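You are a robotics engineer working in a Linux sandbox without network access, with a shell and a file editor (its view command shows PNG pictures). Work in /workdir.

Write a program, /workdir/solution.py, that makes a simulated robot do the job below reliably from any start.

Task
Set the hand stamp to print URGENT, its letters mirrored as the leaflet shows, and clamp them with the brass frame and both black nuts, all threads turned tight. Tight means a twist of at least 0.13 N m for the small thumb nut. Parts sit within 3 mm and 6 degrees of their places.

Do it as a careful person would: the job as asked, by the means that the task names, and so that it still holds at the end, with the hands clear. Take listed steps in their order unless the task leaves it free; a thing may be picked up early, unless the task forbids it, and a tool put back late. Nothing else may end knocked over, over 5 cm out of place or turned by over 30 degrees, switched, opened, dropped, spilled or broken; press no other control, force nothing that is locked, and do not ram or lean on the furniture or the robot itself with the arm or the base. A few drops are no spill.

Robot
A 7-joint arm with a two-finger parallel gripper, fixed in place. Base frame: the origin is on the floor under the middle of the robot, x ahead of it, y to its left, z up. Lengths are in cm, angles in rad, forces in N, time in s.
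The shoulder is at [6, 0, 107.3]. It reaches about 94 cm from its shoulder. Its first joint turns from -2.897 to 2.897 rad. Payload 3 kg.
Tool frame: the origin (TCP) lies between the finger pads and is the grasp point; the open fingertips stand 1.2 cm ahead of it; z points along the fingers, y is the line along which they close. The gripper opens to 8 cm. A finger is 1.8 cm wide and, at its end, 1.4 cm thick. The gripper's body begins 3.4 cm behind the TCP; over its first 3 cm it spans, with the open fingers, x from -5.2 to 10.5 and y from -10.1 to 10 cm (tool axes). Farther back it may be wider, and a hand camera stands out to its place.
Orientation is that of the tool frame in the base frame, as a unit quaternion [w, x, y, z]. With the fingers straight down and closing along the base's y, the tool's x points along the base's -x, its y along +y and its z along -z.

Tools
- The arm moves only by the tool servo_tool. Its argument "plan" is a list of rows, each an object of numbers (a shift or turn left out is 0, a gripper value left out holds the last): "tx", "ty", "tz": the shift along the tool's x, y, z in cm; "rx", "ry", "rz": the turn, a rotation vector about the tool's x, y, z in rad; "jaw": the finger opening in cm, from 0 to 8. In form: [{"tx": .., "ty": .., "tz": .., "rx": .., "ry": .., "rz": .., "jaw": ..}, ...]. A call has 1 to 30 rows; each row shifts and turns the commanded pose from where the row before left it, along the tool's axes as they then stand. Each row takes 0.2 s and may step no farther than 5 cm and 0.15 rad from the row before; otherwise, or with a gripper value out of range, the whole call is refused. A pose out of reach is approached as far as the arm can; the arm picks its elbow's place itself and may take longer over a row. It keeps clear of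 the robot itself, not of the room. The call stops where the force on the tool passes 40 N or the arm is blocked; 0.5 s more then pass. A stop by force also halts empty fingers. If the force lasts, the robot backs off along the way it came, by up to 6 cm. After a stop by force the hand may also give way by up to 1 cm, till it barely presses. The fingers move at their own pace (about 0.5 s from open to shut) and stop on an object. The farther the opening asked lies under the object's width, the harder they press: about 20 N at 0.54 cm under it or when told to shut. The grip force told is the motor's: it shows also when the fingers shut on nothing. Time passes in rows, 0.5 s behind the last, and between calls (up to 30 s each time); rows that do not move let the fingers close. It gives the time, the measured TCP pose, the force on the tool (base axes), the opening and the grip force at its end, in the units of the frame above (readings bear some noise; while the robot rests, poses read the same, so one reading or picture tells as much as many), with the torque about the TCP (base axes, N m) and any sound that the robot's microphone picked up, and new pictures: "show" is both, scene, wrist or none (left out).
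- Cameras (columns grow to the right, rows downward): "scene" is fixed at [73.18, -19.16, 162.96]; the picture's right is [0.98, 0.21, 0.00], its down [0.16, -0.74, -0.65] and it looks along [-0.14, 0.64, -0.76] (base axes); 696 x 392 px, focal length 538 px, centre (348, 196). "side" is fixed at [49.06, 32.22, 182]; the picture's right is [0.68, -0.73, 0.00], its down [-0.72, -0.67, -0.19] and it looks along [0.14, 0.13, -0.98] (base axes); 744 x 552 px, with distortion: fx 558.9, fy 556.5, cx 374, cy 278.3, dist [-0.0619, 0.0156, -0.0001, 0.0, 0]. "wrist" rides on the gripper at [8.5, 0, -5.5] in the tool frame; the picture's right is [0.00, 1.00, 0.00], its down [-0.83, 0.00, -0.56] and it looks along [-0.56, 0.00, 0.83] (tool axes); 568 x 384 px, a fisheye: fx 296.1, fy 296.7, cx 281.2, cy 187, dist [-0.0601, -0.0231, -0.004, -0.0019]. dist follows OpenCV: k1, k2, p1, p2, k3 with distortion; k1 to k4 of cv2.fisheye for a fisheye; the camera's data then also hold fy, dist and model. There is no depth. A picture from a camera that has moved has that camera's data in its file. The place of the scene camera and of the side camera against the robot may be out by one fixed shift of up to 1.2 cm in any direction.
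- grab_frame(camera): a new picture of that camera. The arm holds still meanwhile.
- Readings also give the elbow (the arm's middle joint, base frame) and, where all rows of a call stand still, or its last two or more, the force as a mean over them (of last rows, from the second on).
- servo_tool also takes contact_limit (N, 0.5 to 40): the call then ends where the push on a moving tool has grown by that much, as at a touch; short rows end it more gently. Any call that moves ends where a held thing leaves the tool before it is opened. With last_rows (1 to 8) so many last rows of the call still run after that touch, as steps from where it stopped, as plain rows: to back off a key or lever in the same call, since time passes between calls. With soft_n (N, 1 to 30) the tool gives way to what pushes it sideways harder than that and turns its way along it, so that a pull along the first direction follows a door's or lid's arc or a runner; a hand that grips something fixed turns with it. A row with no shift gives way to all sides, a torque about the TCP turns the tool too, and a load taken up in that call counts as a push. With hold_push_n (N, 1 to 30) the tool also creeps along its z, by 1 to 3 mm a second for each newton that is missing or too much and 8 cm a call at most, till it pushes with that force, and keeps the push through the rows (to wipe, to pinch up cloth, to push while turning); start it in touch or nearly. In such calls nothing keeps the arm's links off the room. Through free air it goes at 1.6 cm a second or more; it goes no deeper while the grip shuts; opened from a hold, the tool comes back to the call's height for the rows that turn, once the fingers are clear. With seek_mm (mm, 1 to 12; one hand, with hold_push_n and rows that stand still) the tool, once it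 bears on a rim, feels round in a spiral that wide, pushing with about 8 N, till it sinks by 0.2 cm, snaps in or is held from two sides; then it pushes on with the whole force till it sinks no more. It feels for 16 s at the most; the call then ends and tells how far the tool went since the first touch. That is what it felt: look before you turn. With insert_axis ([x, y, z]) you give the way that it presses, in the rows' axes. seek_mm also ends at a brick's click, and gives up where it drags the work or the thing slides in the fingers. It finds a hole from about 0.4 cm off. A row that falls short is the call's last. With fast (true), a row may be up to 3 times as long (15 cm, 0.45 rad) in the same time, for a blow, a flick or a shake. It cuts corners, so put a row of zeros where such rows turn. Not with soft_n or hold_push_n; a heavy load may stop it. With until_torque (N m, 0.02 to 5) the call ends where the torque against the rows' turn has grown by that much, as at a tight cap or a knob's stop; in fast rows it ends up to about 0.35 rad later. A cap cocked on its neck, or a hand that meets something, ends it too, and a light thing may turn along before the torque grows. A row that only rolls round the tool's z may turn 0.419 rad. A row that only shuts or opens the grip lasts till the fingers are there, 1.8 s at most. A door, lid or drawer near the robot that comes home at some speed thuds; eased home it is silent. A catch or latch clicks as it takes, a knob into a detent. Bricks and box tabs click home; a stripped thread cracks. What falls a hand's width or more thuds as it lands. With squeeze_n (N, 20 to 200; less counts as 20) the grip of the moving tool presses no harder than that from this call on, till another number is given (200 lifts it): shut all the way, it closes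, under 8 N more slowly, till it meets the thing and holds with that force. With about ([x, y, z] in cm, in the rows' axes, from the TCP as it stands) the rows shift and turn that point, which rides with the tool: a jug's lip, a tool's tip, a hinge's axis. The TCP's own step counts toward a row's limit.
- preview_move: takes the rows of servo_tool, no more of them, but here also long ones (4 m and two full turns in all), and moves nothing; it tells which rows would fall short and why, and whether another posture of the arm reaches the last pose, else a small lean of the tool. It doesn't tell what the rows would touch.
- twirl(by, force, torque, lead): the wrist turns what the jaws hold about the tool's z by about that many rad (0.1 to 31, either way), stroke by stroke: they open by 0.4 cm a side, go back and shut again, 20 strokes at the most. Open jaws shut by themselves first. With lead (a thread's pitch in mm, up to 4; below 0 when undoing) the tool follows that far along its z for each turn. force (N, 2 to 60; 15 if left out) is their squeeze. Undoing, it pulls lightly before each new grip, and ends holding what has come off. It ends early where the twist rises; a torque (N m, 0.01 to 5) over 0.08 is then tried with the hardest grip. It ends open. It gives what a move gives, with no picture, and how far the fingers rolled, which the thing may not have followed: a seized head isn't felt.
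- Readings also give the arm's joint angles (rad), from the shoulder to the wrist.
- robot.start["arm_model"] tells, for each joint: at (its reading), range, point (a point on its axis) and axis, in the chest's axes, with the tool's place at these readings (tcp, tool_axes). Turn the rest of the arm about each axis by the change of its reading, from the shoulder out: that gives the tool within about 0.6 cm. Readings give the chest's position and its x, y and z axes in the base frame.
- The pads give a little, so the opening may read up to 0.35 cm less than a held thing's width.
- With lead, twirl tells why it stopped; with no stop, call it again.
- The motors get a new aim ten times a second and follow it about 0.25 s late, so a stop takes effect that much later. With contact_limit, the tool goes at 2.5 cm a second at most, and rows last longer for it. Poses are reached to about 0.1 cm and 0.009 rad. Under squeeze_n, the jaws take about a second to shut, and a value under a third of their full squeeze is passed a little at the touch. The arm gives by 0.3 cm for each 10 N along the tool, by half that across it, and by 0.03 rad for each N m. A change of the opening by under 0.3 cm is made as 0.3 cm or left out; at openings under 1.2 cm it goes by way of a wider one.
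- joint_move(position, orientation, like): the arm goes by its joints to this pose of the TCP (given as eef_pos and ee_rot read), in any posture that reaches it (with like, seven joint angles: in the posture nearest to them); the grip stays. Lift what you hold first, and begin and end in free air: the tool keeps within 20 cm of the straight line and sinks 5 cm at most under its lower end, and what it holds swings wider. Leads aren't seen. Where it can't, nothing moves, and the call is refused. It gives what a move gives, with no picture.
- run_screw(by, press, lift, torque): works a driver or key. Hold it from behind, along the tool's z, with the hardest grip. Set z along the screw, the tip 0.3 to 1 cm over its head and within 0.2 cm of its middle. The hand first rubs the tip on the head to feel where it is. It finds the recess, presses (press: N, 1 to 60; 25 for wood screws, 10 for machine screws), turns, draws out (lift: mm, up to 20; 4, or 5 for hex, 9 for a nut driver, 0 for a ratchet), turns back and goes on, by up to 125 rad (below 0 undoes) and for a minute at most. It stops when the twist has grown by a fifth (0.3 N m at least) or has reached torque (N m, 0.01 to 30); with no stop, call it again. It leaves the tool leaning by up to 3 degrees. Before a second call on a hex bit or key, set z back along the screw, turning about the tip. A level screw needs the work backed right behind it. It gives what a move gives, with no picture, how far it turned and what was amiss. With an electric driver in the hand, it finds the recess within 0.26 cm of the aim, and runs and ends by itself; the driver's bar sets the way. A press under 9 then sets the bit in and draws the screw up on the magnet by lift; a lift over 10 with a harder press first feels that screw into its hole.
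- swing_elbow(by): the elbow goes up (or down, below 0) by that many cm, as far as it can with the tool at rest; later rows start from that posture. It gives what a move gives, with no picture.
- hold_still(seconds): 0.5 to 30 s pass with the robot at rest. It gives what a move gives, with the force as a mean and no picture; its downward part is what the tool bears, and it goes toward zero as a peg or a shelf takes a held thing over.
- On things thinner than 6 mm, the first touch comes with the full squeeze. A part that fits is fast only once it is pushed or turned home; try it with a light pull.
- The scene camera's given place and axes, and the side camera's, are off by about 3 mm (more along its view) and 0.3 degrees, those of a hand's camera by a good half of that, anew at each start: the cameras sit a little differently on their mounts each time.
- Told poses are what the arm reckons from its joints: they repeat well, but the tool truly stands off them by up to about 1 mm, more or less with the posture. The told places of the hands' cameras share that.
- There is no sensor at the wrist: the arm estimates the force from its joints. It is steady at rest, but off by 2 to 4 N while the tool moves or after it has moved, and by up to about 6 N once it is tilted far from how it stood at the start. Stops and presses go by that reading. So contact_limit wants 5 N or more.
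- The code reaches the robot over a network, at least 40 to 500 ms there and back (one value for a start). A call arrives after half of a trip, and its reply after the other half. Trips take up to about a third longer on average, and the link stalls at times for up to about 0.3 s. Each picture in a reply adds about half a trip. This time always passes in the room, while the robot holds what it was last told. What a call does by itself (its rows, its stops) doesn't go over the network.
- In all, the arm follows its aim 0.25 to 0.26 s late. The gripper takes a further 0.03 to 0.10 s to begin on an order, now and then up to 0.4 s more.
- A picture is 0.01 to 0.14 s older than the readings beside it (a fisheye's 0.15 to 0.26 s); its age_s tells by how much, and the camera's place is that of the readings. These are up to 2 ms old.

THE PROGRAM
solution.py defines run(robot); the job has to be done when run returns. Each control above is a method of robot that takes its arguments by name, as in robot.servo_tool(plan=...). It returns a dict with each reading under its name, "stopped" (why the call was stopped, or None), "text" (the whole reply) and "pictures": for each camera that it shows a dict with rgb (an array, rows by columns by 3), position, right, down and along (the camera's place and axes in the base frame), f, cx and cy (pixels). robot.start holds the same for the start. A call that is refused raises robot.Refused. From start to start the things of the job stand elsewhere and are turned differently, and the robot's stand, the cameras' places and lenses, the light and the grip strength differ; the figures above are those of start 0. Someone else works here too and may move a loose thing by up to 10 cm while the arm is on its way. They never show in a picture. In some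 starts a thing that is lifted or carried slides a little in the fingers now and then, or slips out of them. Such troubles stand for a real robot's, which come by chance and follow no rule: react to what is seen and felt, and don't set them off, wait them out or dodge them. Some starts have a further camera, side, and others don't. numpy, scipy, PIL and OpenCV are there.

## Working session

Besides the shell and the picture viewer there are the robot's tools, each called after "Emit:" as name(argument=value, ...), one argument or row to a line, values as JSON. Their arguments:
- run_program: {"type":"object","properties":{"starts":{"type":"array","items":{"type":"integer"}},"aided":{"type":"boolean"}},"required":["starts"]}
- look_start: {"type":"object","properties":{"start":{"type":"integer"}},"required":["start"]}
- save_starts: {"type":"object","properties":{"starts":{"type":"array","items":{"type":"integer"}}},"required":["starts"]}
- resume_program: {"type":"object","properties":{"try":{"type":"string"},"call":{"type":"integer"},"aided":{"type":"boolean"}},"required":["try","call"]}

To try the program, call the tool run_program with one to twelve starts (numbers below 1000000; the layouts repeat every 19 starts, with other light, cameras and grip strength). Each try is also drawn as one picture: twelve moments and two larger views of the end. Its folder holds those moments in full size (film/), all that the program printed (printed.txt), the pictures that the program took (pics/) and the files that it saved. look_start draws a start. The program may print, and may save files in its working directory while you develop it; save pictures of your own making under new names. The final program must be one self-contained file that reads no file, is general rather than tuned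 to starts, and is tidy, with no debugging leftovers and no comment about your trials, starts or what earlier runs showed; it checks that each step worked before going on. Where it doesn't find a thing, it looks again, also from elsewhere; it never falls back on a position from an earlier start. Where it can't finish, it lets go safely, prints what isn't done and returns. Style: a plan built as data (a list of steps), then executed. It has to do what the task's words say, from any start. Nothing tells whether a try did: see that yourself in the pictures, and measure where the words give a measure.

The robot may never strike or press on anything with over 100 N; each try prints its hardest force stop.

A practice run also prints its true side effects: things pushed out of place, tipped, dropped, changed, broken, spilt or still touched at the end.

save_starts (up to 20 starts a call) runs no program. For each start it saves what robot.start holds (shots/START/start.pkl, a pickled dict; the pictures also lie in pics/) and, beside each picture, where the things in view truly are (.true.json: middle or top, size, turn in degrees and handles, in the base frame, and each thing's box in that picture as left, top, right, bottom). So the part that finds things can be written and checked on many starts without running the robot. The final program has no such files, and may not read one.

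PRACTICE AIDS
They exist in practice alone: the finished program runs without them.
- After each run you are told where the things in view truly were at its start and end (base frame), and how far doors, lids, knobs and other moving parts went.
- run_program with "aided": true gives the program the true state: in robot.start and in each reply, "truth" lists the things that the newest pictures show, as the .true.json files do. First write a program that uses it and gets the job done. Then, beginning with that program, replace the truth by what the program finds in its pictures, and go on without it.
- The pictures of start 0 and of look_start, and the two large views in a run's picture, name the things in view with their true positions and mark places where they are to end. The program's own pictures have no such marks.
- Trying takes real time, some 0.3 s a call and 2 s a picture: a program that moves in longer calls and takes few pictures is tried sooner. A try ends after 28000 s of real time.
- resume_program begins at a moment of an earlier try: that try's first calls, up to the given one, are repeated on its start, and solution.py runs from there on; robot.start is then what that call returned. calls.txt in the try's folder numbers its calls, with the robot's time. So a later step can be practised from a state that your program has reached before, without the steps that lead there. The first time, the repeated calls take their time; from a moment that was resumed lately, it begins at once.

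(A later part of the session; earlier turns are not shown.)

```bash
cd /workdir && cat src/25_calib.py src/30_arm.py src/35_parts.py
```

```text
def find_mount(picture):
    """The hand camera's pose in the tool frame, from the borders of the wide open finger pads."""
    points, along, out = [], [], []
    for side, s in itertools.product((-1, 1), np.linspace(-0.6, 0.6, 12)):
        points += [(0.95, side * (4.885 - 0.017 * s), 0.3 + s), (s, side * 4.74, -0.645)]
        along += [(0, 0, 1), (1, 0, 0)]
        out += [(0, side, 0)] * 2
    points, along, out = (np.array(a, float) for a in (points, along, out))

    def view(x):
        return View(picture, pose(x[:3]) @ MOUNT @ pose(turn=x[3:]))

    x = np.zeros(6)
    for reach in (14, 8, 3, 2):
        uv, normal, strength = find_edges(view(x), 'grey', -1, points, along, out, reach)
        good = strength > 4
        if good.sum() < 30:
            return None
        x, r = solve(lambda x: ((view(x).project(points) - uv) * normal).sum(1)[good], [1] * 3 + [0.003] * 3, x)
    return view(x).eye if np.percentile(np.abs(r), 80) < 0.7 else None


# ---------------------------------------------------------------- the arm

SHOULDER = np.array([6.0, 0.0, 107.3])


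def bearing(point):
    return np.arctan2(point[1] - SHOULDER[1], point[0] - SHOULDER[0])


def stretch(T):
    """How far from the shoulder the wrist has to be for a tool pose."""
    flange = put(T, (0, 0, -20.7)) - SHOULDER
    along = flange @ T[:3, 2]
    return np.hypot(along, np.sqrt(flange @ flange - along ** 2) - 8.8)


def split(T):
    """A tool pose as place, twist and lean; the twist is counted as the last joint can take it."""
    R = (T @ DOWN)[:3, :3]
    axis = np.cross([0, 0, 1], R[2])
    lean = -axis / (np.linalg.norm(axis) + 1e-12) * np.arccos(np.clip(R[2, 2], -1, 1))
    twist = yaw_of(T @ DOWN @ pose(turn=-lean))
    middle = bearing(T[:3, 3]) + 45 * DEG
    return np.r_[T[:3, 3], middle + wrap(twist - middle), lean[:2]]


def join(v):
    return at(*v[:4]) @ pose(turn=(v[4], v[5], 0)) @ DOWN


def twist_of(T):
    return split(T)[3]


def within_reach(T):
    return stretch(T) < 70.6 and abs(twist_of(T) - bearing(T[:3, 3]) - 45 * DEG) < 157 * DEG


def between(A, B, step=4.0, turn=0.13):
    """Tool poses from A (left out) to B, a row apart."""
    a, b = split(A), split(B)
    n = max(np.linalg.norm((b - a)[:3]) / step, np.linalg.norm((b - a)[3:]) * 1.1 / turn)
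    return [join(a + (b - a) * s) for s in np.linspace(0, 1, int(n) + 2)[1:]]


def rows_through(start, steps):
    """The rows for a list of tool poses and finger openings, and the pose at their end."""
    rows = []
    for step in steps:
        if np.isscalar(step):
            rows.append({'jaw': float(step)})
        else:
            D = inv(start) @ step
            values = np.r_[D[:3, 3], turn_of(D)].round(6).tolist()
            rows.append(dict(zip(('tx', 'ty', 'tz', 'rx', 'ry', 'rz'), values)))
            start = step
    return rows, start


class Arm:
    """Moves the tool to poses in the base frame and keeps the newest readings."""

    def __init__(self, robot):
        self.robot = robot
        self.note(robot.start)
        self.aim = self.pose

    def note(self, reply):
        self.reply = reply
        self.pose = pose(reply['eef_pos'], Rotation.from_quat(np.roll(reply['ee_rot'], -1)).as_rotvec())
        self.gap = reply['finger_gap']
        return reply

    def follow(self, steps, jaw=None, **options):
        """Runs through tool poses and finger openings; tells whether it got to the end."""
        for first in range(0, len(steps), 30):
            rows, end = rows_through(self.aim, steps[first:first + 30])
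            if jaw is not None:
                rows[0]['jaw'], jaw = float(jaw), None
            reply = self.note(self.robot.servo_tool(plan=rows, **options))
            if reply['stopped'] or 'out of reach' in reply['text']:
                self.aim = self.pose
                return False
            self.aim = end
        return True

    def move(self, *poses, step=4.0, **options):
        """Goes through the poses in straight lines, pausing at each."""
        path = []
        for A, B in zip((self.aim, *poses), poses):
            path += between(A, B, step) + [B]
        return self.follow(path, **options)

    def settle(self, T, **options):
        """Goes to a pose and corrects the aim until the tool reads it closely."""
        arrived = self.move(T, **options)
        for _ in range(3):
            miss = inv(self.pose) @ T
            off = np.linalg.norm(miss[:3, 3])
            if not arrived or off > 0.35 or (off < 0.04 and np.linalg.norm(turn_of(miss)) < 0.005):
                break
            arrived = self.move(self.aim @ miss, **options)
        return arrived

    def take_up_drift(self):
        """Relative rows add up small errors: draws the reckoned aim toward the measured pose."""
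        self.aim = join((split(self.aim) + split(self.pose)) / 2)

    def jaws(self, opening):
        self.follow([opening, self.aim, self.aim])

    def picture(self):
        self.follow([self.aim], show='wrist')
        return self.reply['pictures']['wrist']

    def reaches(self, *poses):
        path = []
        for A, B in zip((self.aim, *poses), poses):
            path += between(A, B, 25, 0.9)
        return 'fall short' not in self.robot.preview_move(plan=rows_through(self.aim, path)[0])['text']


# ---------------------------------------------------------------- the things of the job

# The blocks' widths and the corners of their raised, mirrored letters (x, y in 0.1 mm).
LETTERS = {
    'U': (1.8, [[-77, 75, -77, -17, -70, -39, -51, -60, -17, -73, 17, -73, 51, -60, 70, -39, 77, -17, 77, 75,
                 49, 75, 49, -19, 38, -34, 16, -45, -16, -45, -38, -34, -49, -19, -49, 75]]),
    'R': (1.7, [[72, 74, -11, 74, -40, 68, -64, 50, -72, 26, -61, 2, -33, -16, -19, -14, -71, -74, -37, -74,
                 13, -19, 44, -19, 44, -74, 72, -74], [44, 46, 44, 9, -18, 9, -47, 27, -19, 46]]),
    'G': (1.9, [[-82, 8, -81, -30, -64, -54, -30, -72, 12, -74, 51, -62, 76, -36, 82, 5, 74, 40, 46, 65, 6, 75,
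                 -35, 70, -70, 49, -53, 29, -19, 46, 17, 46, 45, 33, 54, 12, 51, -27, 26, -44, -11, -47,
                 -38, -37, -48, -22, -3, -20, -3, 8]]),
    'E': (1.5, [[-61, 75, -61, 47, 32, 47, 32, 17, -46, 17, -46, -11, 32, -11, 32, -47, -61, -47, -61, -75,
                 61, -75, 61, 75]]),
    'N': (2.0, [[-86, 74, -86, -74, -62, -74, 59, 36, 59, -74, 86, -74, 86, 74, 62, 74, -59, -36, -59, 74]]),
    'T': (1.6, [[-67, 75, -67, 47, -14, 47, -14, -75, 14, -75, 14, 47, 67, 47, 67, 75]]),
    'F': (1.4, [[-55, 75, -55, 47, 28, 47, 28, 15, -41, 15, -41, -13, 28, -13, 28, -75, 55, -75, 55, 75]]),
    'C': (1.8, [[-55, -58, -20, -73, 15, -73, 48, -58, 68, -32, 71, 4, 66, 36, 42, 62, 7, 75, -30, 72, -67, 48,
                 -49, 32, -14, 49, 21, 44, 41, 27, 44, -1, 40, -28, 18, -44, -11, -48, -34, -41]]),
}
WORD = 'URGENT'

# The holder's frame lies in the middle of its top face, x to the right and y away from the robot.
TABLE = 74.0
HOLDER_HEIGHT = 8.2
CHANNEL_END, CHANNEL_DEPTH = 5.3, 0.8
STUD_X, STUD_HEIGHT = 7.95, 1.2
FRAME_THICKNESS, NUT_HEIGHT = 0.4, 1.0
HOLDER_FACE = Outline([rectangle(9.3, 1.8)], 0, 'blue')
STAND = [Box((-9.3, 9.3), (-1.8, 1.8), (-0.6, 0)),
         Box((-10.4, 10.4), (-2.9, 2.9), (-HOLDER_HEIGHT, -0.6)),
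         Box((-12.3, 12.3), (-1.5, 1.5), (-HOLDER_HEIGHT, -6.5))]
STAND += [Box((x - 0.2, x + 0.2), (-0.2, 0.2), (0, STUD_HEIGHT)) for x in (-STUD_X, STUD_X)]
LEAFLET_WIDTH, LEAFLET_HEIGHT, LEAFLET_LEAN = 42.0, 29.7, 26 * DEG

PAD = grid(pose((0, 0, 0.3), (np.pi / 2, 0, 0)), 0.9, 0.9, 0.05).reshape(-1, 3)


def pinch(point, bite, yaw, lean=0.0):
    """The tool pose whose pads reach down by bite below a point and are centred there (angles in degrees)."""
    T = at(yaw=yaw * DEG) @ pose(turn=(0, lean * DEG, 0)) @ DOWN
    pad = put(T, PAD)
    low = pad[:, 2].min()
    middle = pad[pad[:, 2] < low + bite].mean(0)
    return pose(point - np.r_[middle[:2], low + bite]) @ T


PLAY = 1.2      # how much wider than a part the fingers open round it


@dataclass(eq=False)
class Grip:
    """A tool pose in a part's frame, with the part's width between the pads."""
    tool: np.ndarray
    width: float
    cost: float = 0.0
    across: bool = True     # the fingers close across the holder
    skew: tuple = (0, 0, 0)  # the turn that they give the part as they close

    def turned(self, P):
        """The pose that a part at P has once it is gripped."""
        return P @ pose(self.tool[:3, 3], self.skew) @ pose(-self.tool[:3, 3])

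    @property
    def opening(self):
        return self.width + PLAY + min(1.0, 3 * np.linalg.norm(self.skew))


@dataclass(eq=False)
class Kind:
    """The make of a part; its frame lies in the middle of its underside."""
    name: str
    shape: list
    outlines: list
    turns: tuple            # the turns that leave it looking the same
    grips: list             # with which it can be fitted
    rough_grips: list       # with which it can only be moved on the table
    least_share: float      # of its edges that must agree with a picture
    spread: tuple = FLAT
    shows_glyph: bool = False   # as a red strip at its +x end

    def skin(self):
        return np.vstack([box.skin(0.4) for box in self.shape])

    def boxes(self, T):
        return [box.moved(T) for box in self.shape]


@dataclass(eq=False)
class Part:
    kind: Kind
    pose: np.ndarray
    fitted: bool = False
    seen_from: float = 0.0
    turns: float = 0.0      # that a nut has been given on its stud


def rough_grips(top, bite, widths):
    """Grips from all sides on a small part; the skew ones turn it into line as they close."""
    grips = []
    for yaw, lean, skew, roll in itertools.product((0, 90, 180, 270), (0, 20, 40, -15), (0, -15, 15, -30, 30, 44), (0, -9, 9)):
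        turn = turn_of(at(yaw=(yaw + skew) * DEG) @ pose(turn=(roll * DEG, 0, 0)) @ at(yaw=-yaw * DEG))
        cost = max(lean / 40, -lean / 10) + abs(skew) / 15 + abs(roll) / 5
        grips.append(Grip(pinch((0, 0, top), bite, yaw, lean), widths[yaw % 180 == 0], cost, skew=turn))
    return grips


def fallen(name, outline, length, width, height, flip, has_front):
    """A part that has fallen over; its x points to the side that is to come up."""
    shape = [Box((-length / 2, length / 2), (-width / 2, width / 2), (0, height))]
    return Kind(name, shape, [outline], (0,) if has_front else (0, np.pi), [flip],
                rough_grips(height, height - 0.7, (length, width)), 0.35, shows_glyph=has_front)


def letter_block(letter):
    width, loops = LETTERS[letter]
    xs = (-width / 2, width / 2)
    shape = [Box(xs, (-1.2, 1.2), (0, 0.8)), Box(xs, (-0.9, 0.9), (0.8, 2.4))]
    glyph = Outline([np.reshape(loop, (-1, 2)) / 100 for loop in loops], 2.4, 'red', wall=0.2, step=0.1, trim=0.06)
    grips = [Grip(pinch((min(0, width - 1.85) / 2, 0, 2.2), 0.9, yaw), 1.8) for yaw in (0, 180)]
    grips += [Grip(pinch((0, 0, 2.2), 0.66, yaw, lean), width, 1 + lean / 30, False)
              for yaw, lean in ((90, 0), (-90, 0), (-90, 20), (-90, 35))]
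    turns = (0, np.pi) if letter == 'N' else (0,)
    return Kind(letter, shape, [glyph], turns, grips, rough_grips(2.2, 0.9, (width, 1.8)), 0.6)


@functools.cache
def fallen_kinds(kind):
    """The ways in which a part can lie after a fall."""
    if kind is NUT:
        outline = Outline([rectangle(0.5, 1.07)], 1.5, 'wood', -1, step=0.12)
        return [fallen('nut on its rim', outline, 1.0, 2.14, 2.14, Grip(pinch((0.3, 0, 2.14), 1.6, 0, 45), 2.14), False)]
    if kind is FRAME:
        return []
    width = LETTERS[kind.name][0]
    profile = [(-1.1, -1.2), (-0.3, -1.2), (-0.3, -0.9), (1.1, -0.9), (1.1, 0.9), (-0.3, 0.9), (-0.3, 1.2), (-1.1, 1.2)]
    kinds = [fallen(f'{kind.name} on its side', Outline([profile], width, 'pale', step=0.12), 2.2, 2.4, width,
                    Grip(pinch((0.75, 0, width), 1.0, 0, 45), 1.8), True)]
    for way, length, height in (('back', 2.15, 2.1), ('face', 2.4, 2.4)):
        outline = Outline([rectangle(length / 2, width / 2)], height, 'pale', step=0.12)
        kinds.append(fallen(f'{kind.name} on its {way}', outline, length, width, height,
                            Grip(pinch((0.45, 0, height), 1.35, 0, 45), width), way == 'back'))
    return kinds


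def brass_frame():
    zs = (0, FRAME_THICKNESS)
    shape = [Box(side * np.array([5.3, 9.3]), (-1.8, 1.8), zs) for side in (-1, 1)]
    shape += [Box((-5.3, 5.3), side * np.array([0.93, 1.8]), zs) for side in (-1, 1)]
    loops = [rectangle(9.3, 1.8), rectangle(5.31, 0.93)[::-1]]
    loops += [circle(0.25, x, 8)[::-1] for x in (-STUD_X, STUD_X)]
    grips = [Grip(pinch((x, 0, FRAME_THICKNESS), 0.8, yaw), 3.6, abs(x) / 4) for x in (0, -2.5, 2.5) for yaw in (0, 180)]
    grips += [Grip(pinch((x, 0, FRAME_THICKNESS), 0.65, yaw, 34), 4.0, 2, False) for x in (-7.3, 7.3) for yaw in (-90, 90)]
    return Kind('frame', shape, [Outline(loops, FRAME_THICKNESS, 'brass')], (0, np.pi), grips, grips, 0.4, (1, 1, 0.3, 0.005, 0.01, 0.1))


def thumb_nut():
    shape = [Box((-1.07, 1.07), (-1.07, 1.07), (0, NUT_HEIGHT))]
    outlines = [Outline([circle(1.07)], NUT_HEIGHT, 'wood', -1), Outline([circle(0.27, count=12)], NUT_HEIGHT, 'blue', -1)]
    grips = [Grip(pinch((0, 0, NUT_HEIGHT), 0.72, yaw, lean), 2.14, lean / 30)
             for yaw, lean in ((0, 0), (90, 0), (180, 0), (255, 25), (255, 45))]
    return Kind('nut', shape, outlines, tuple(np.arange(24) * 15 * DEG), grips, grips, 0.4, (1, 1, 0, 0, 0, 0))


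FRAME, NUT = brass_frame(), thumb_nut()
FRAME_REST = Kind('rest', [Box((-7.2, 7.2), (-2.7, 2.7), (-1.4, 0))], [], (0,), [], [], 0)
KINDS = {letter: letter_block(letter) for letter in LETTERS}


def home_of(letter):
    """A letter's pose in the holder's frame, with the row closed up to the right."""
    before = sum(LETTERS[other][0] for other in WORD[:WORD.index(letter)])
    return at(CHANNEL_END - before - LETTERS[letter][0] / 2, 0, -CHANNEL_DEPTH)
```

```bash
cd /workdir && cat src/40_find.py src/50_bench.py
```

```text
# ---------------------------------------------------------------- finding things

STENCIL_YAWS = np.arange(0, 360, 6) * DEG


def patches(mask, least):
    """The pixels (x, y) of each connected patch of a mask."""
    labels, _ = ndimage.label(mask, np.ones((3, 3)))
    for k, (rows, cols) in enumerate(ndimage.find_objects(labels), 1):
        y, x = np.nonzero(labels[rows, cols] == k)
        if len(x) >= least:
            yield np.c_[x + cols.start, y + rows.start]


def spots(view, mask, z, radii, reach):
    """The middles of the mask's patches that have one of these radii on the level plane at z."""
    for pixels in patches(mask, 12):
        middle, radius = cv2.minEnclosingCircle(np.float32(view.on_plane(pixels, z)[:, :2]))
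        point = np.array([*middle, z])
        ray = view.place - point
        near = np.linalg.norm(ray) < min(reach, 2 * ray[2])
        if near and radii[0] < radius < radii[1] and view.sees(grid(pose(point), 0.8, 0.8, 0.8)).all():
            yield point


def find_bars(view, tone, sign, z, span, window, count):
    """Likely poses of an 18.6 x 3.6 face at height z, with a window in it or none."""
    step = 0.3
    points = grid(at(*view.on_plane(view.centre - (0, 60), z)), span, span, step)
    image, seen = sign * view.sample(tone, view.project(points)), view.sees(points)
    image[~seen] = np.median(image[seen])
    yaws, scores = np.arange(0, 180, 4) * DEG, []
    for yaw in yaws:
        x, y, _ = np.abs(np.moveaxis(grid(at(yaw=-yaw), 11, 11, step), 2, 0))
        face = (x < 9.3) & (y < 1.8) & ~(window & (x < 5.3) & (y < 0.9))
        round_it = (x < 10.5) & (y < 2.8) & ~face
        scores.append(cv2.filter2D(image, -1, face / face.sum() - round_it / round_it.sum()))
    best, which = np.max(scores, 0), np.argmax(scores, 0)
    for _ in range(count):
        cell = np.unravel_index(np.argmax(best), best.shape)
        yield at(*points[cell], yaws[which[cell]])
        best[np.linalg.norm(points - points[cell], axis=-1) < 6] = -np.inf


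def find_holder(view):
    """The holder's pose, or None."""
    guesses = find_bars(view, 'wood', -1, TABLE + HOLDER_HEIGHT, 50, False, 4)
    fits = [fit([HOLDER_FACE], T, [view], FLAT, (8, 5, 3, 2)) for T in guesses]
    T, share = max(fits, key=lambda f: f[1])
    if share < 0.5:
        return None
    return T if T[:3, 1] @ (T[:3, 3] - SHOULDER) > 0 else T @ at(yaw=np.pi)


def find_frame(view):
    """The brass frame's pose, or None."""
    outlines = FRAME.outlines
    for T in find_bars(view, 'brass', 1, TABLE + 1.5, 30, True, 2):
        T, share = fit(outlines, T @ at(z=-0.4), [view], (1, 1, 1, 0.03, 0.05, 0.1), (10, 6, 3, 2))
        ends = put(T, [(x, y, 0.4) for x, y in rectangle(9.3, 1.8)])
        if share > 0.5 and view.sees(ends).sum() >= 3 and -0.6 < T[2, 3] - TABLE < 3:
            return T
    return None


def find_nuts(view, floor=TABLE):
    """The poses of the nuts that lie flat at a height."""
    wood = view.tone('wood')
    dark = wood < np.median(wood) - 28 if floor == TABLE else view.tone('grey') < 0.55 * np.median(view.tone('grey'))
    for point in spots(view, dark, floor + NUT_HEIGHT, (0.8, 1.7), 34):
        T, share = fit(NUT.outlines, at(*point[:2], floor), [view], NUT.spread)
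        if share > NUT.least_share:
            yield T


def normalised(rows):
    rows = rows - rows.mean(-1, keepdims=True)
    return rows / (np.linalg.norm(rows, axis=-1, keepdims=True) + 1e-9)


@functools.cache
def stencils(kind, half):
    """A part's upper face at each turn, as small pictures."""
    outline = kind.outlines[0]
    mask = outline.sign * np.float32(outline.mask)
    if kind.shows_glyph:
        end = round(100 * outline.points[:, 0].max()) + 200
        mask[135:265, end:end + 18] = -1
    mask = cv2.GaussianBlur(mask, (0, 0), 10)
    pictures = []
    for yaw in STENCIL_YAWS:
        x, y, _ = np.int32(np.moveaxis(grid(at(yaw=-yaw), half, half, 0.1), 2, 0) * 100 + 200).clip(0, 399)
        pictures.append(mask[y, x].ravel())
    return normalised(np.array(pictures))


def recognise(view, kinds, point, floor, half):
    """How well, by which kind and in which pose the face that is seen at a point is matched."""
    matches = []
    for kind in kinds:
        outline = kind.outlines[0]
        face = pose(view.on_plane(view.project(point), floor + outline.z - outline.wall / 4))
        image = view.sample(outline.tone, view.project(grid(face, half + 0.5, half + 0.5, 0.1)))
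        windows = np.lib.stride_tricks.sliding_window_view(image, (len(image) - 10,) * 2)
        scores = normalised(windows.reshape(11, 11, -1)) @ stencils(kind, half).T
        row, col, k = np.unravel_index(np.argmax(scores), scores.shape)
        matches.append((scores.max(), kind, level(face, floor) @ at((col - 5) * 0.1, (row - 5) * 0.1, 0, STENCIL_YAWS[k])))
    return max(matches, key=lambda match: match[0])


def find_letters(view, floor=TABLE, spread=FLAT):
    """The kinds and poses of the blocks that stand upright at a height."""
    red = view.tone('red')
    for point in spots(view, red > np.median(red) + 25, floor + 2.35, (0.6, 1.5), 28):
        score, kind, T = recognise(view, KINDS.values(), point, floor, 1.2)
        if score > (0.8 if spread is FLAT else 0.7):
            T, share = fit(kind.outlines, T, [view], spread, (4, 3, 2, 2))
            if share > kind.least_share:
                yield kind, T


def suspects(view, kind):
    """Spots of a part's colour and size on the table."""
    def relative(tone):
        tone = view.tone(tone)
        return ndimage.gaussian_filter(tone, 1.2) - cv2.resize(ndimage.median_filter(tone[::8, ::8], 15), tone.shape[::-1])

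    mask = relative('wood') < -24 if kind is NUT else (relative('pale') > 8) & (relative('grey') > -5)
    return list(spots(view, mask, TABLE + 1.8, (0.8, 2.1), 34))
# ---------------------------------------------------------------- the bench

CELL = 0.4
HAND_SKIN = np.vstack([box.skin(3) for box in HAND + STALK])
STAND_SKIN = np.vstack([box.skin(0.5) for box in STAND])


def leaflet_box(foot, width=LEAFLET_WIDTH):
    """The leaflet with the room behind it, from the middle of its foot."""
    return Box((-width / 2, width / 2), (0, 10), (-5, LEAFLET_HEIGHT), foot @ pose(turn=(-LEAFLET_LEAN, 0, 0)))


class Bench:
    """What the pictures have shown of the table and the things on it."""

    def __init__(self, holder):
        self.holder = holder
        self.parts = []
        self.map_frame = holder @ at(0, -6, -HOLDER_HEIGHT)
        self.cells = grid(self.map_frame, 46, 32, CELL)
        self.wood, self.paper = np.zeros((2, *self.cells.shape[:2]))
        self.leaflet = leaflet_box(holder @ at(0, 4, -HOLDER_HEIGHT), 70)
        self.clutter = np.zeros((0, 3))

    def local(self, T):
        return inv(self.holder) @ T

    def boxes(self, skip=()):
        return [box for part in self.parts if part not in skip for box in part.kind.boxes(part.pose)]

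    def loose(self, kind=None):
        return [part for part in self.parts if not part.fitted and kind in (None, part.kind)]

    def fitted(self):
        return [part for part in self.parts if part.fitted]

    def forget(self, part):
        self.parts = [other for other in self.parts if other is not part]

    def past_stand(self, view):
        return view.behind([box.moved(self.holder) for box in STAND] + self.boxes(skip=self.loose()))

    def chart(self, view):
        """Adds what a view shows of bare wood, clutter and the leaflet."""
        view = self.past_stand(view)
        seen = view.sees(self.cells) & (np.linalg.norm(self.cells - view.place, axis=-1) < 2.2 * (view.place[2] - TABLE))
        x, y, _ = np.moveaxis(put(inv(self.holder), self.cells), 2, 0)
        front = seen & (np.abs(x) < 24) & (np.abs(y + 14) < 14)
        if front.sum() < 500:
            return
        wood, red = (ndimage.uniform_filter(view.sample(tone, view.project(self.cells)), 2) for tone in ('wood', 'red'))
        wood, red = wood - np.median(wood[front]), red - np.median(red[front])
        self.wood += seen & (np.abs(wood) < 14) & (np.abs(red) < 9)
        self.paper += seen & (wood < -22)
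        unknown = ndimage.binary_opening(self.wood == 0, np.ones((6, 6))) & (np.abs(x) > 15) & (y > -29) & (y < 4)
        self.clutter = self.cells[::2, ::2][unknown[::2, ::2]] + (0, 0, 6.5)
        self.place_leaflet((np.abs(x) < 22) & (y > 2))

    def place_leaflet(self, allowed):
        """Looks for the line where the leaflet's paper meets the wood."""
        evidence = (self.paper - self.wood) / np.maximum(self.paper + self.wood, 1)
        best = 0.35
        for yaw in np.arange(-30, 31, 1.5) * DEG:
            x, y, _ = np.moveaxis(grid(at(yaw=-yaw), 24, 14, CELL), 2, 0)
            strip = (np.abs(x) < LEAFLET_WIDTH / 2 + 2) & (np.abs(y) < 1.6)
            paper = strip & (np.abs(x) < LEAFLET_WIDTH / 2) & (y > 0)
            score = allowed * cv2.filter2D(evidence, -1, (2.0 * paper - strip) / strip.sum(), borderType=cv2.BORDER_CONSTANT)
            if score.max() > best:
                best = score.max()
                self.leaflet = leaflet_box(at(*self.cells.reshape(-1, 3)[score.argmax()], yaw_of(self.map_frame) + yaw))

    def scan(self, view, with_frame=True):
        """Notes the loose parts that a view shows."""
        view = self.past_stand(view).behind([self.leaflet])
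        found = list(find_letters(view)) + [(NUT, T) for T in find_nuts(view)]
        if with_frame and (T := find_frame(view)) is not None:
            found.append((FRAME, T))
        for kind, T in found:
            distance = np.linalg.norm(view.place - T[:3, 3])
            known = [part for part in self.loose(kind) if kind is not NUT or apart(part.pose, T) < 1.5]
            if not known:
                self.parts.append(Part(kind, T, seen_from=distance))
            elif distance < known[0].seen_from or apart(known[0].pose, T) > 0.8:
                known[0].pose, known[0].seen_from = T, distance

    def obstacles(self, skip=()):
        return np.vstack([put(self.holder, STAND_SKIN)]
                         + [put(part.pose, part.kind.skin) for part in self.parts if part not in skip])

    def clearance(self, T, gap, points, cargo=()):
        """How far the hand at a pose, with what it carries, stays from the points, the leaflet and the table."""
        skin = put(T, HAND_SKIN)
        least = min(self.leaflet.distance(skin).min() - 0.7, skin[:, 2].min() - TABLE - 0.3)
        points = (points - T[:3, 3]) @ T[:3, :3]
        for box in HAND + STALK + fingers(gap) + list(cargo):
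            near = points[(np.abs(points - box.T[:3, 3]) < np.abs(box.T[:3, :3]) @ box.half + 1.5).all(1)]
            least = min(least, box.distance(near).min(initial=1.5))
        return least

    def allows(self, T, gap, skip=(), margin=0.25):
        return within_reach(T) and self.clearance(T, gap, self.obstacles(skip)) > margin

    def overhang(self, T):
        """A price for the hand's reaching over clutter of unknown height."""
        points = put(inv(T), self.clutter)
        return min(3.0, 0.15 * sum((box.distance(points) < 0.7).sum() for box in HAND + STALK))

    def is_free(self, kind, T):
        """Whether a part at this pose would stand on bare wood, with room round it."""
        x, y, _ = put(inv(self.map_frame) @ T, kind.skin[::7]).T
        bare = ndimage.distance_transform_edt(self.wood > 0) * CELL
        room = ndimage.map_coordinates(bare, [y / CELL + len(bare) // 2, x / CELL + bare.shape[1] // 2], order=0)
        others = self.obstacles()
        return room.min() > 1.5 and min(box.distance(others).min() for box in kind.boxes(T)) > 2.5

    def ways(self, A, B, gap, cargo):
        """Clear ways from one tool pose to another, the lowest first."""
        points = np.vstack([self.obstacles(), self.clutter])

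        def forward(T, depth):
            """The pose drawn in front of the holder."""
            return self.holder @ at(y=min(0, -depth - self.local(T)[1, 3])) @ self.local(T)

        def clear(P, Q):
            upright = np.allclose(P[:2], Q[:2], atol=1e-6) and np.allclose(P[:3, :3], Q[:3, :3], atol=1e-6)
            return upright or all(stretch(T) < 71 and self.clearance(T, gap, points, cargo) > 0.3
                                  for T in between(P, Q, 1.5, 0.15))

        for height, depth in itertools.product((6, 8, 11, 15, 20, 26), (-20, 9, 17, 25)):
            ends = [raised(T, max(0, TABLE + height - T[2, 3])) for T in (A, B)]
            inner = [forward(T, depth) for T in ends]
            if cargo and depth > 0:
                inner[1:] = [raised(inner[1], TABLE + height - inner[1][2, 3]), inner[1]]
            elif cargo and abs(ends[1][2, 3] - ends[0][2, 3]) > 3:
                continue
            way = [A]
            for T in (ends[0], *inner, ends[1], B):
                if not np.allclose(T, way[-1], atol=0.02):
                    way.append(T)
            if all(clear(P, Q) for P, Q in zip(way, way[1:])):
                yield way[1:] or [B]
```

```bash
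cd /workdir && cat src/60_hand.py
```

```text
# ---------------------------------------------------------------- looking, taking and carrying

HOVER = 3.2
# Places to look at, in the holder's frame: first in front of it, then farther out.
NEAR_PLACES = ((-15, -6), (-14, -21), (14, -21), (15, -6))
FAR_PLACES = ((0, -13), (0, -25), (-28, -22), (-26, -8), (-20, 4), (0, 6), (20, 4), (26, -14))


class Worker:
    """Finds parts on the bench, takes them and carries them."""

    def __init__(self, robot):
        self.robot = robot
        self.arm = Arm(robot)
        self.mount = None
        self.bench = None
        self.part = None        # what the hand holds,
        self.grip = None        # in which grip,
        self.held = None        # its pose in the tool frame,
        self.looked = None      # and the pose that its picture gave when it was taken

    def look(self):
        picture, T = self.arm.picture(), self.arm.pose
        return View(picture, T @ self.mount, [box.moved(T) for box in fingers(self.arm.gap) + HAND[:1]])

    def way_to(self, goal, jaw=None, then=()):
        """A clear way to a tool pose that the arm can follow, or None."""
        cargo = self.part.kind.boxes(self.held) if self.part else []
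        ways = self.bench.ways(self.arm.aim, goal, max(self.arm.gap, jaw or 0), cargo)
        return next((way for way in itertools.islice(ways, 5) if self.arm.reaches(*way, *then)), None)

    def move(self, *poses, **options):
        """Moves through poses; anything that stops the arm is trouble."""
        if not self.arm.move(*poses, **options):
            raise Trouble(self.arm.reply['stopped'] or 'a pose was out of reach')

    def travel(self, goal, jaw=None):
        way = self.way_to(goal, jaw)
        if way is None:
            raise Trouble('there is no clear way')
        self.move(*way, jaw=jaw, step=2.5 if self.part else 4)

    def look_at(self, point, distance=21, leans=(20, 0, 35), yaws=(90, 0, 180, 270, 45, 135, 225)):
        """A view of a point from the handiest pose that can be reached, or None."""
        poses = []
        for lean, yaw in itertools.product(leans, yaws):
            T = at(yaw=yaw_of(self.bench.holder) + yaw * DEG) @ pose(turn=(0, lean * DEG, 0)) @ DOWN
            T[:3, 3] = point - put(T @ MOUNT, distance * np.array([0, -0.25, 0.97]))
            poses.append((leans.index(lean) + 0.4 * abs(twist_of(T) - twist_of(self.arm.aim)), T))
        for _, T in sorted(poses, key=lambda entry: entry[0]):
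            if self.bench.allows(T, 8, margin=1) and (way := self.way_to(T, 8)):
                self.move(*way, jaw=8)
                return self.look()
        return None

    def survey(self, places, until=lambda: False):
        """Looks at places on the table, one after the other, and notes what lies there."""
        for x, y in places:
            if until():
                return
            if view := self.look_at(put(self.bench.holder, (x, y, -HOLDER_HEIGHT))):
                self.bench.chart(view)
                self.bench.scan(view)

    def locate(self, kind):
        """A loose part of a kind, looked for all over the bench if none is known."""
        self.survey(NEAR_PLACES + FAR_PLACES, until=lambda: self.bench.loose(kind))
        if not self.bench.loose(kind):
            raise Trouble(f'the {kind.name} is not to be seen')
        return min(self.bench.loose(kind), key=lambda part: apart(part.pose, self.arm.pose))

    def tool_for(self, P, grip):
        """The tool pose for a grip on a part at P, with the fingertips kept off the table."""
        T = grip.turned(P) @ grip.tool
        tips = put(T, [(x, y, TIP) for x, y in rectangle(0.9, grip.width / 2 + 1.4)])
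        return raised(T, max(0, TABLE + 0.1 - tips[:, 2].min()))

    def holds_for(self, kind, P, grips, skip=()):
        """The grips that the hand has room for on a part at P, each with the pose to take the part in."""
        for grip in sorted(grips, key=lambda grip: grip.cost):
            for turn in kind.turns:
                T = self.tool_for(P @ at(yaw=turn), grip)
                if within_reach(raised(T, HOVER)) and self.bench.allows(T, grip.opening, skip):
                    yield grip, P @ at(yaw=turn), T

    def best_holds(self, part, grips, home=None):
        def cost(hold):
            grip, _, T = hold
            turning = abs(twist_of(T) - twist_of(self.arm.aim if home is None else home @ grip.tool))
            return grip.cost + self.bench.overhang(T) + 0.15 * turning

        return sorted(self.holds_for(part.kind, part.pose, grips, [part, *self.bench.fitted()]), key=cost)

    def approach(self, grip, T):
        """Goes to hover over a grip, if the arm can get there and down to it."""
        way = self.way_to(raised(T, HOVER), grip.opening, then=[T])
        if way:
            self.move(*way, jaw=grip.opening)
        return bool(way)

    def take(self, part, grip, P):
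        """From the hover, looks again and grips the part; false if it no longer lies there."""
        kind, view = part.kind, self.look()
        self.bench.scan(view, with_frame=False)
        seen, share = fit(kind.outlines, P, [self.bench.past_stand(view)], kind.spread, (10, 6, 3, 2, 2))
        if share < kind.least_share or apart(seen, P) > 0.8:
            if apart(part.pose, P) < 0.8:
                self.bench.forget(part)
                self.look_round(P[:3, 3])
            return False
        part.pose = seen
        T = self.tool_for(seen, grip)
        if not self.bench.allows(T, grip.opening, [part, *self.bench.fitted()], margin=0.1):
            return False
        self.move(T, contact_limit=12)
        self.arm.jaws(0)
        if not -0.45 < self.arm.gap - grip.width < (1.5 if any(grip.skew) else 0.3):
            raise Trouble(f'the grip on the {kind.name} closed to {self.arm.gap} cm')
        self.bench.forget(part)
        self.part, self.grip = part, grip
        self.held = inv(self.arm.pose) @ grip.turned(seen)
        self.held[1, 3] = inv(grip.tool)[1, 3]
        self.looked = self.fit_held(self.look(), self.held) if not any(grip.skew) else None
        self.move(raised(self.arm.aim, 2), step=0.7)
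        return True

    def look_round(self, point):
        """Notes what lies about a point of the table."""
        if view := self.look_at((*point[:2], TABLE), 23):
            self.bench.scan(view)

    def fit_held(self, view, guess):
        """The held part's pose in the tool frame as a picture shows it, or None."""
        kind = self.part.kind
        along = (0.05, 0.03, 0.3, 0.005, 0.04, 0.005)
        spread = along if abs(guess[1, 1]) > 0.7 else np.array(along)[[1, 0, 2, 4, 3, 5]]
        T, share = fit(kind.outlines, self.arm.pose @ guess, [view], spread, (14, 8, 4, 2, 2))
        return inv(self.arm.pose) @ T if share > 0.8 * kind.least_share else None

    def check_held(self, view):
        """Takes up how the part has slid in the fingers since it was taken."""
        if self.arm.gap < self.grip.width - 0.6:
            raise Trouble(f'the {self.part.kind.name} left the hand')
        now = self.fit_held(view, self.held if self.looked is None else self.looked)
        if now is not None and self.looked is not None:
            self.held, self.looked = now @ inv(self.looked) @ self.held, now

    def place(self, P, **options):
        """Brings the held part closely to a pose."""
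        return self.arm.settle(P @ inv(self.held), **options)

    def lower(self, by, step=0.12):
        """Lowers the hand gently, until it touches at the latest."""
        return self.arm.move(raised(self.arm.aim, -by), step=step, contact_limit=8)

    def release(self, lift=2.6):
        """Opens the fingers a little and lifts the hand off; returns the part."""
        part, self.part = self.part, None
        part.pose = self.arm.pose @ self.held
        self.arm.jaws(self.arm.gap + 0.9)
        self.move(raised(self.arm.aim, lift), step=0.9)
        return part

    def free_poses(self, kind, near):
        """Poses at which a part can be set on the table, the nearest to a point first."""
        places = [self.bench.holder @ at(x, y, -HOLDER_HEIGHT) for x in range(-18, 19, 4) for y in range(-26, -11, 3)]
        for place in sorted(places, key=lambda T: np.linalg.norm(T[:3, 3] - near)):
            for yaw in np.arange(0, 360, 30) * DEG:
                if self.bench.is_free(kind, place @ at(yaw=yaw)):
                    yield place @ at(yaw=yaw)

    def set_down(self, P):
        self.travel(raised(P, HOVER) @ inv(self.held))
        self.check_held(self.look())
        self.move(raised(P, 0.7) @ inv(self.held))
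        self.lower(0.65)
        part = self.release()
        part.pose = P
        self.bench.parts.append(part)

    def shift(self, part, grips):
        """Moves a part to a free place where one of the grips can take it."""
        kind, skip = part.kind, [part]
        self.bench.forget(part)
        places = (P for P in self.free_poses(kind, part.pose[:3, 3])
                  if any(self.bench.overhang(T) == 0 and self.is_easy(T) for _, _, T in self.holds_for(kind, P, grips)))
        places = list(itertools.islice(places, 16))
        self.bench.parts.append(part)
        for grip, P, T in self.best_holds(part, kind.rough_grips):
            fitting = [Q for Q in places if self.is_easy(Q @ grip.tool) and self.bench.allows(Q @ grip.tool, grip.opening, skip)]
            if fitting and self.approach(grip, T):
                if self.take(part, grip, P):
                    self.set_down(min(fitting, key=lambda Q: abs(twist_of(Q @ grip.tool) - twist_of(T))))
                return
        raise Trouble(f'the hand has no room at the {kind.name}')

    def is_easy(self, T):
        """Whether a tool pose is well inside the arm's reach, turned either way."""
        return 36 < stretch(T) < 68 and all(within_reach(at(*T[:3, 3], yaw) @ at(*-T[:3, 3]) @ T) for yaw in (-0.3, 0.3))

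    def fetch(self, kind, home):
        """Takes a part in a grip with which it can be fitted at its home."""
        grips = [grip for grip in kind.grips
                 if all(self.bench.allows(raised(home, z) @ grip.tool, grip.opening, self.bench.fitted(), 0.1)
                        for z in (0.3 if grip.across else 1.0, HOVER))]
        if not grips:
            raise Trouble(f'the place of the {kind.name} is out of reach')
        for _ in range(6):
            part = self.locate(kind)
            hold = next((hold for hold in self.best_holds(part, grips, home)[:8] if self.approach(hold[0], hold[2])), None)
            if hold is None:
                self.shift(part, grips)
            elif self.take(part, *hold[:2]):
                return
        raise Trouble(f'the {kind.name} could not be taken')

    def let_go(self):
        """Empties the hand without dropping anything and lifts it clear."""
        self.arm.jaws(0) if self.part else None
        if self.part and self.arm.gap < 1:
            self.part = None
            self.look_round(self.arm.pose[:3, 3])
        elif self.part:
            self.arm.move(raised(self.arm.aim, 2), step=0.7)
            places = (P for P in self.free_poses(self.part.kind, self.arm.pose[:3, 3])
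                      if self.is_easy(P @ inv(self.held)) and self.bench.allows(P @ inv(self.held), self.grip.opening))
            self.set_down(next(places))
        else:
            self.arm.jaws(min(8, self.arm.gap + 0.9))
            self.arm.move(raised(self.arm.aim, HOVER), step=0.9)
```

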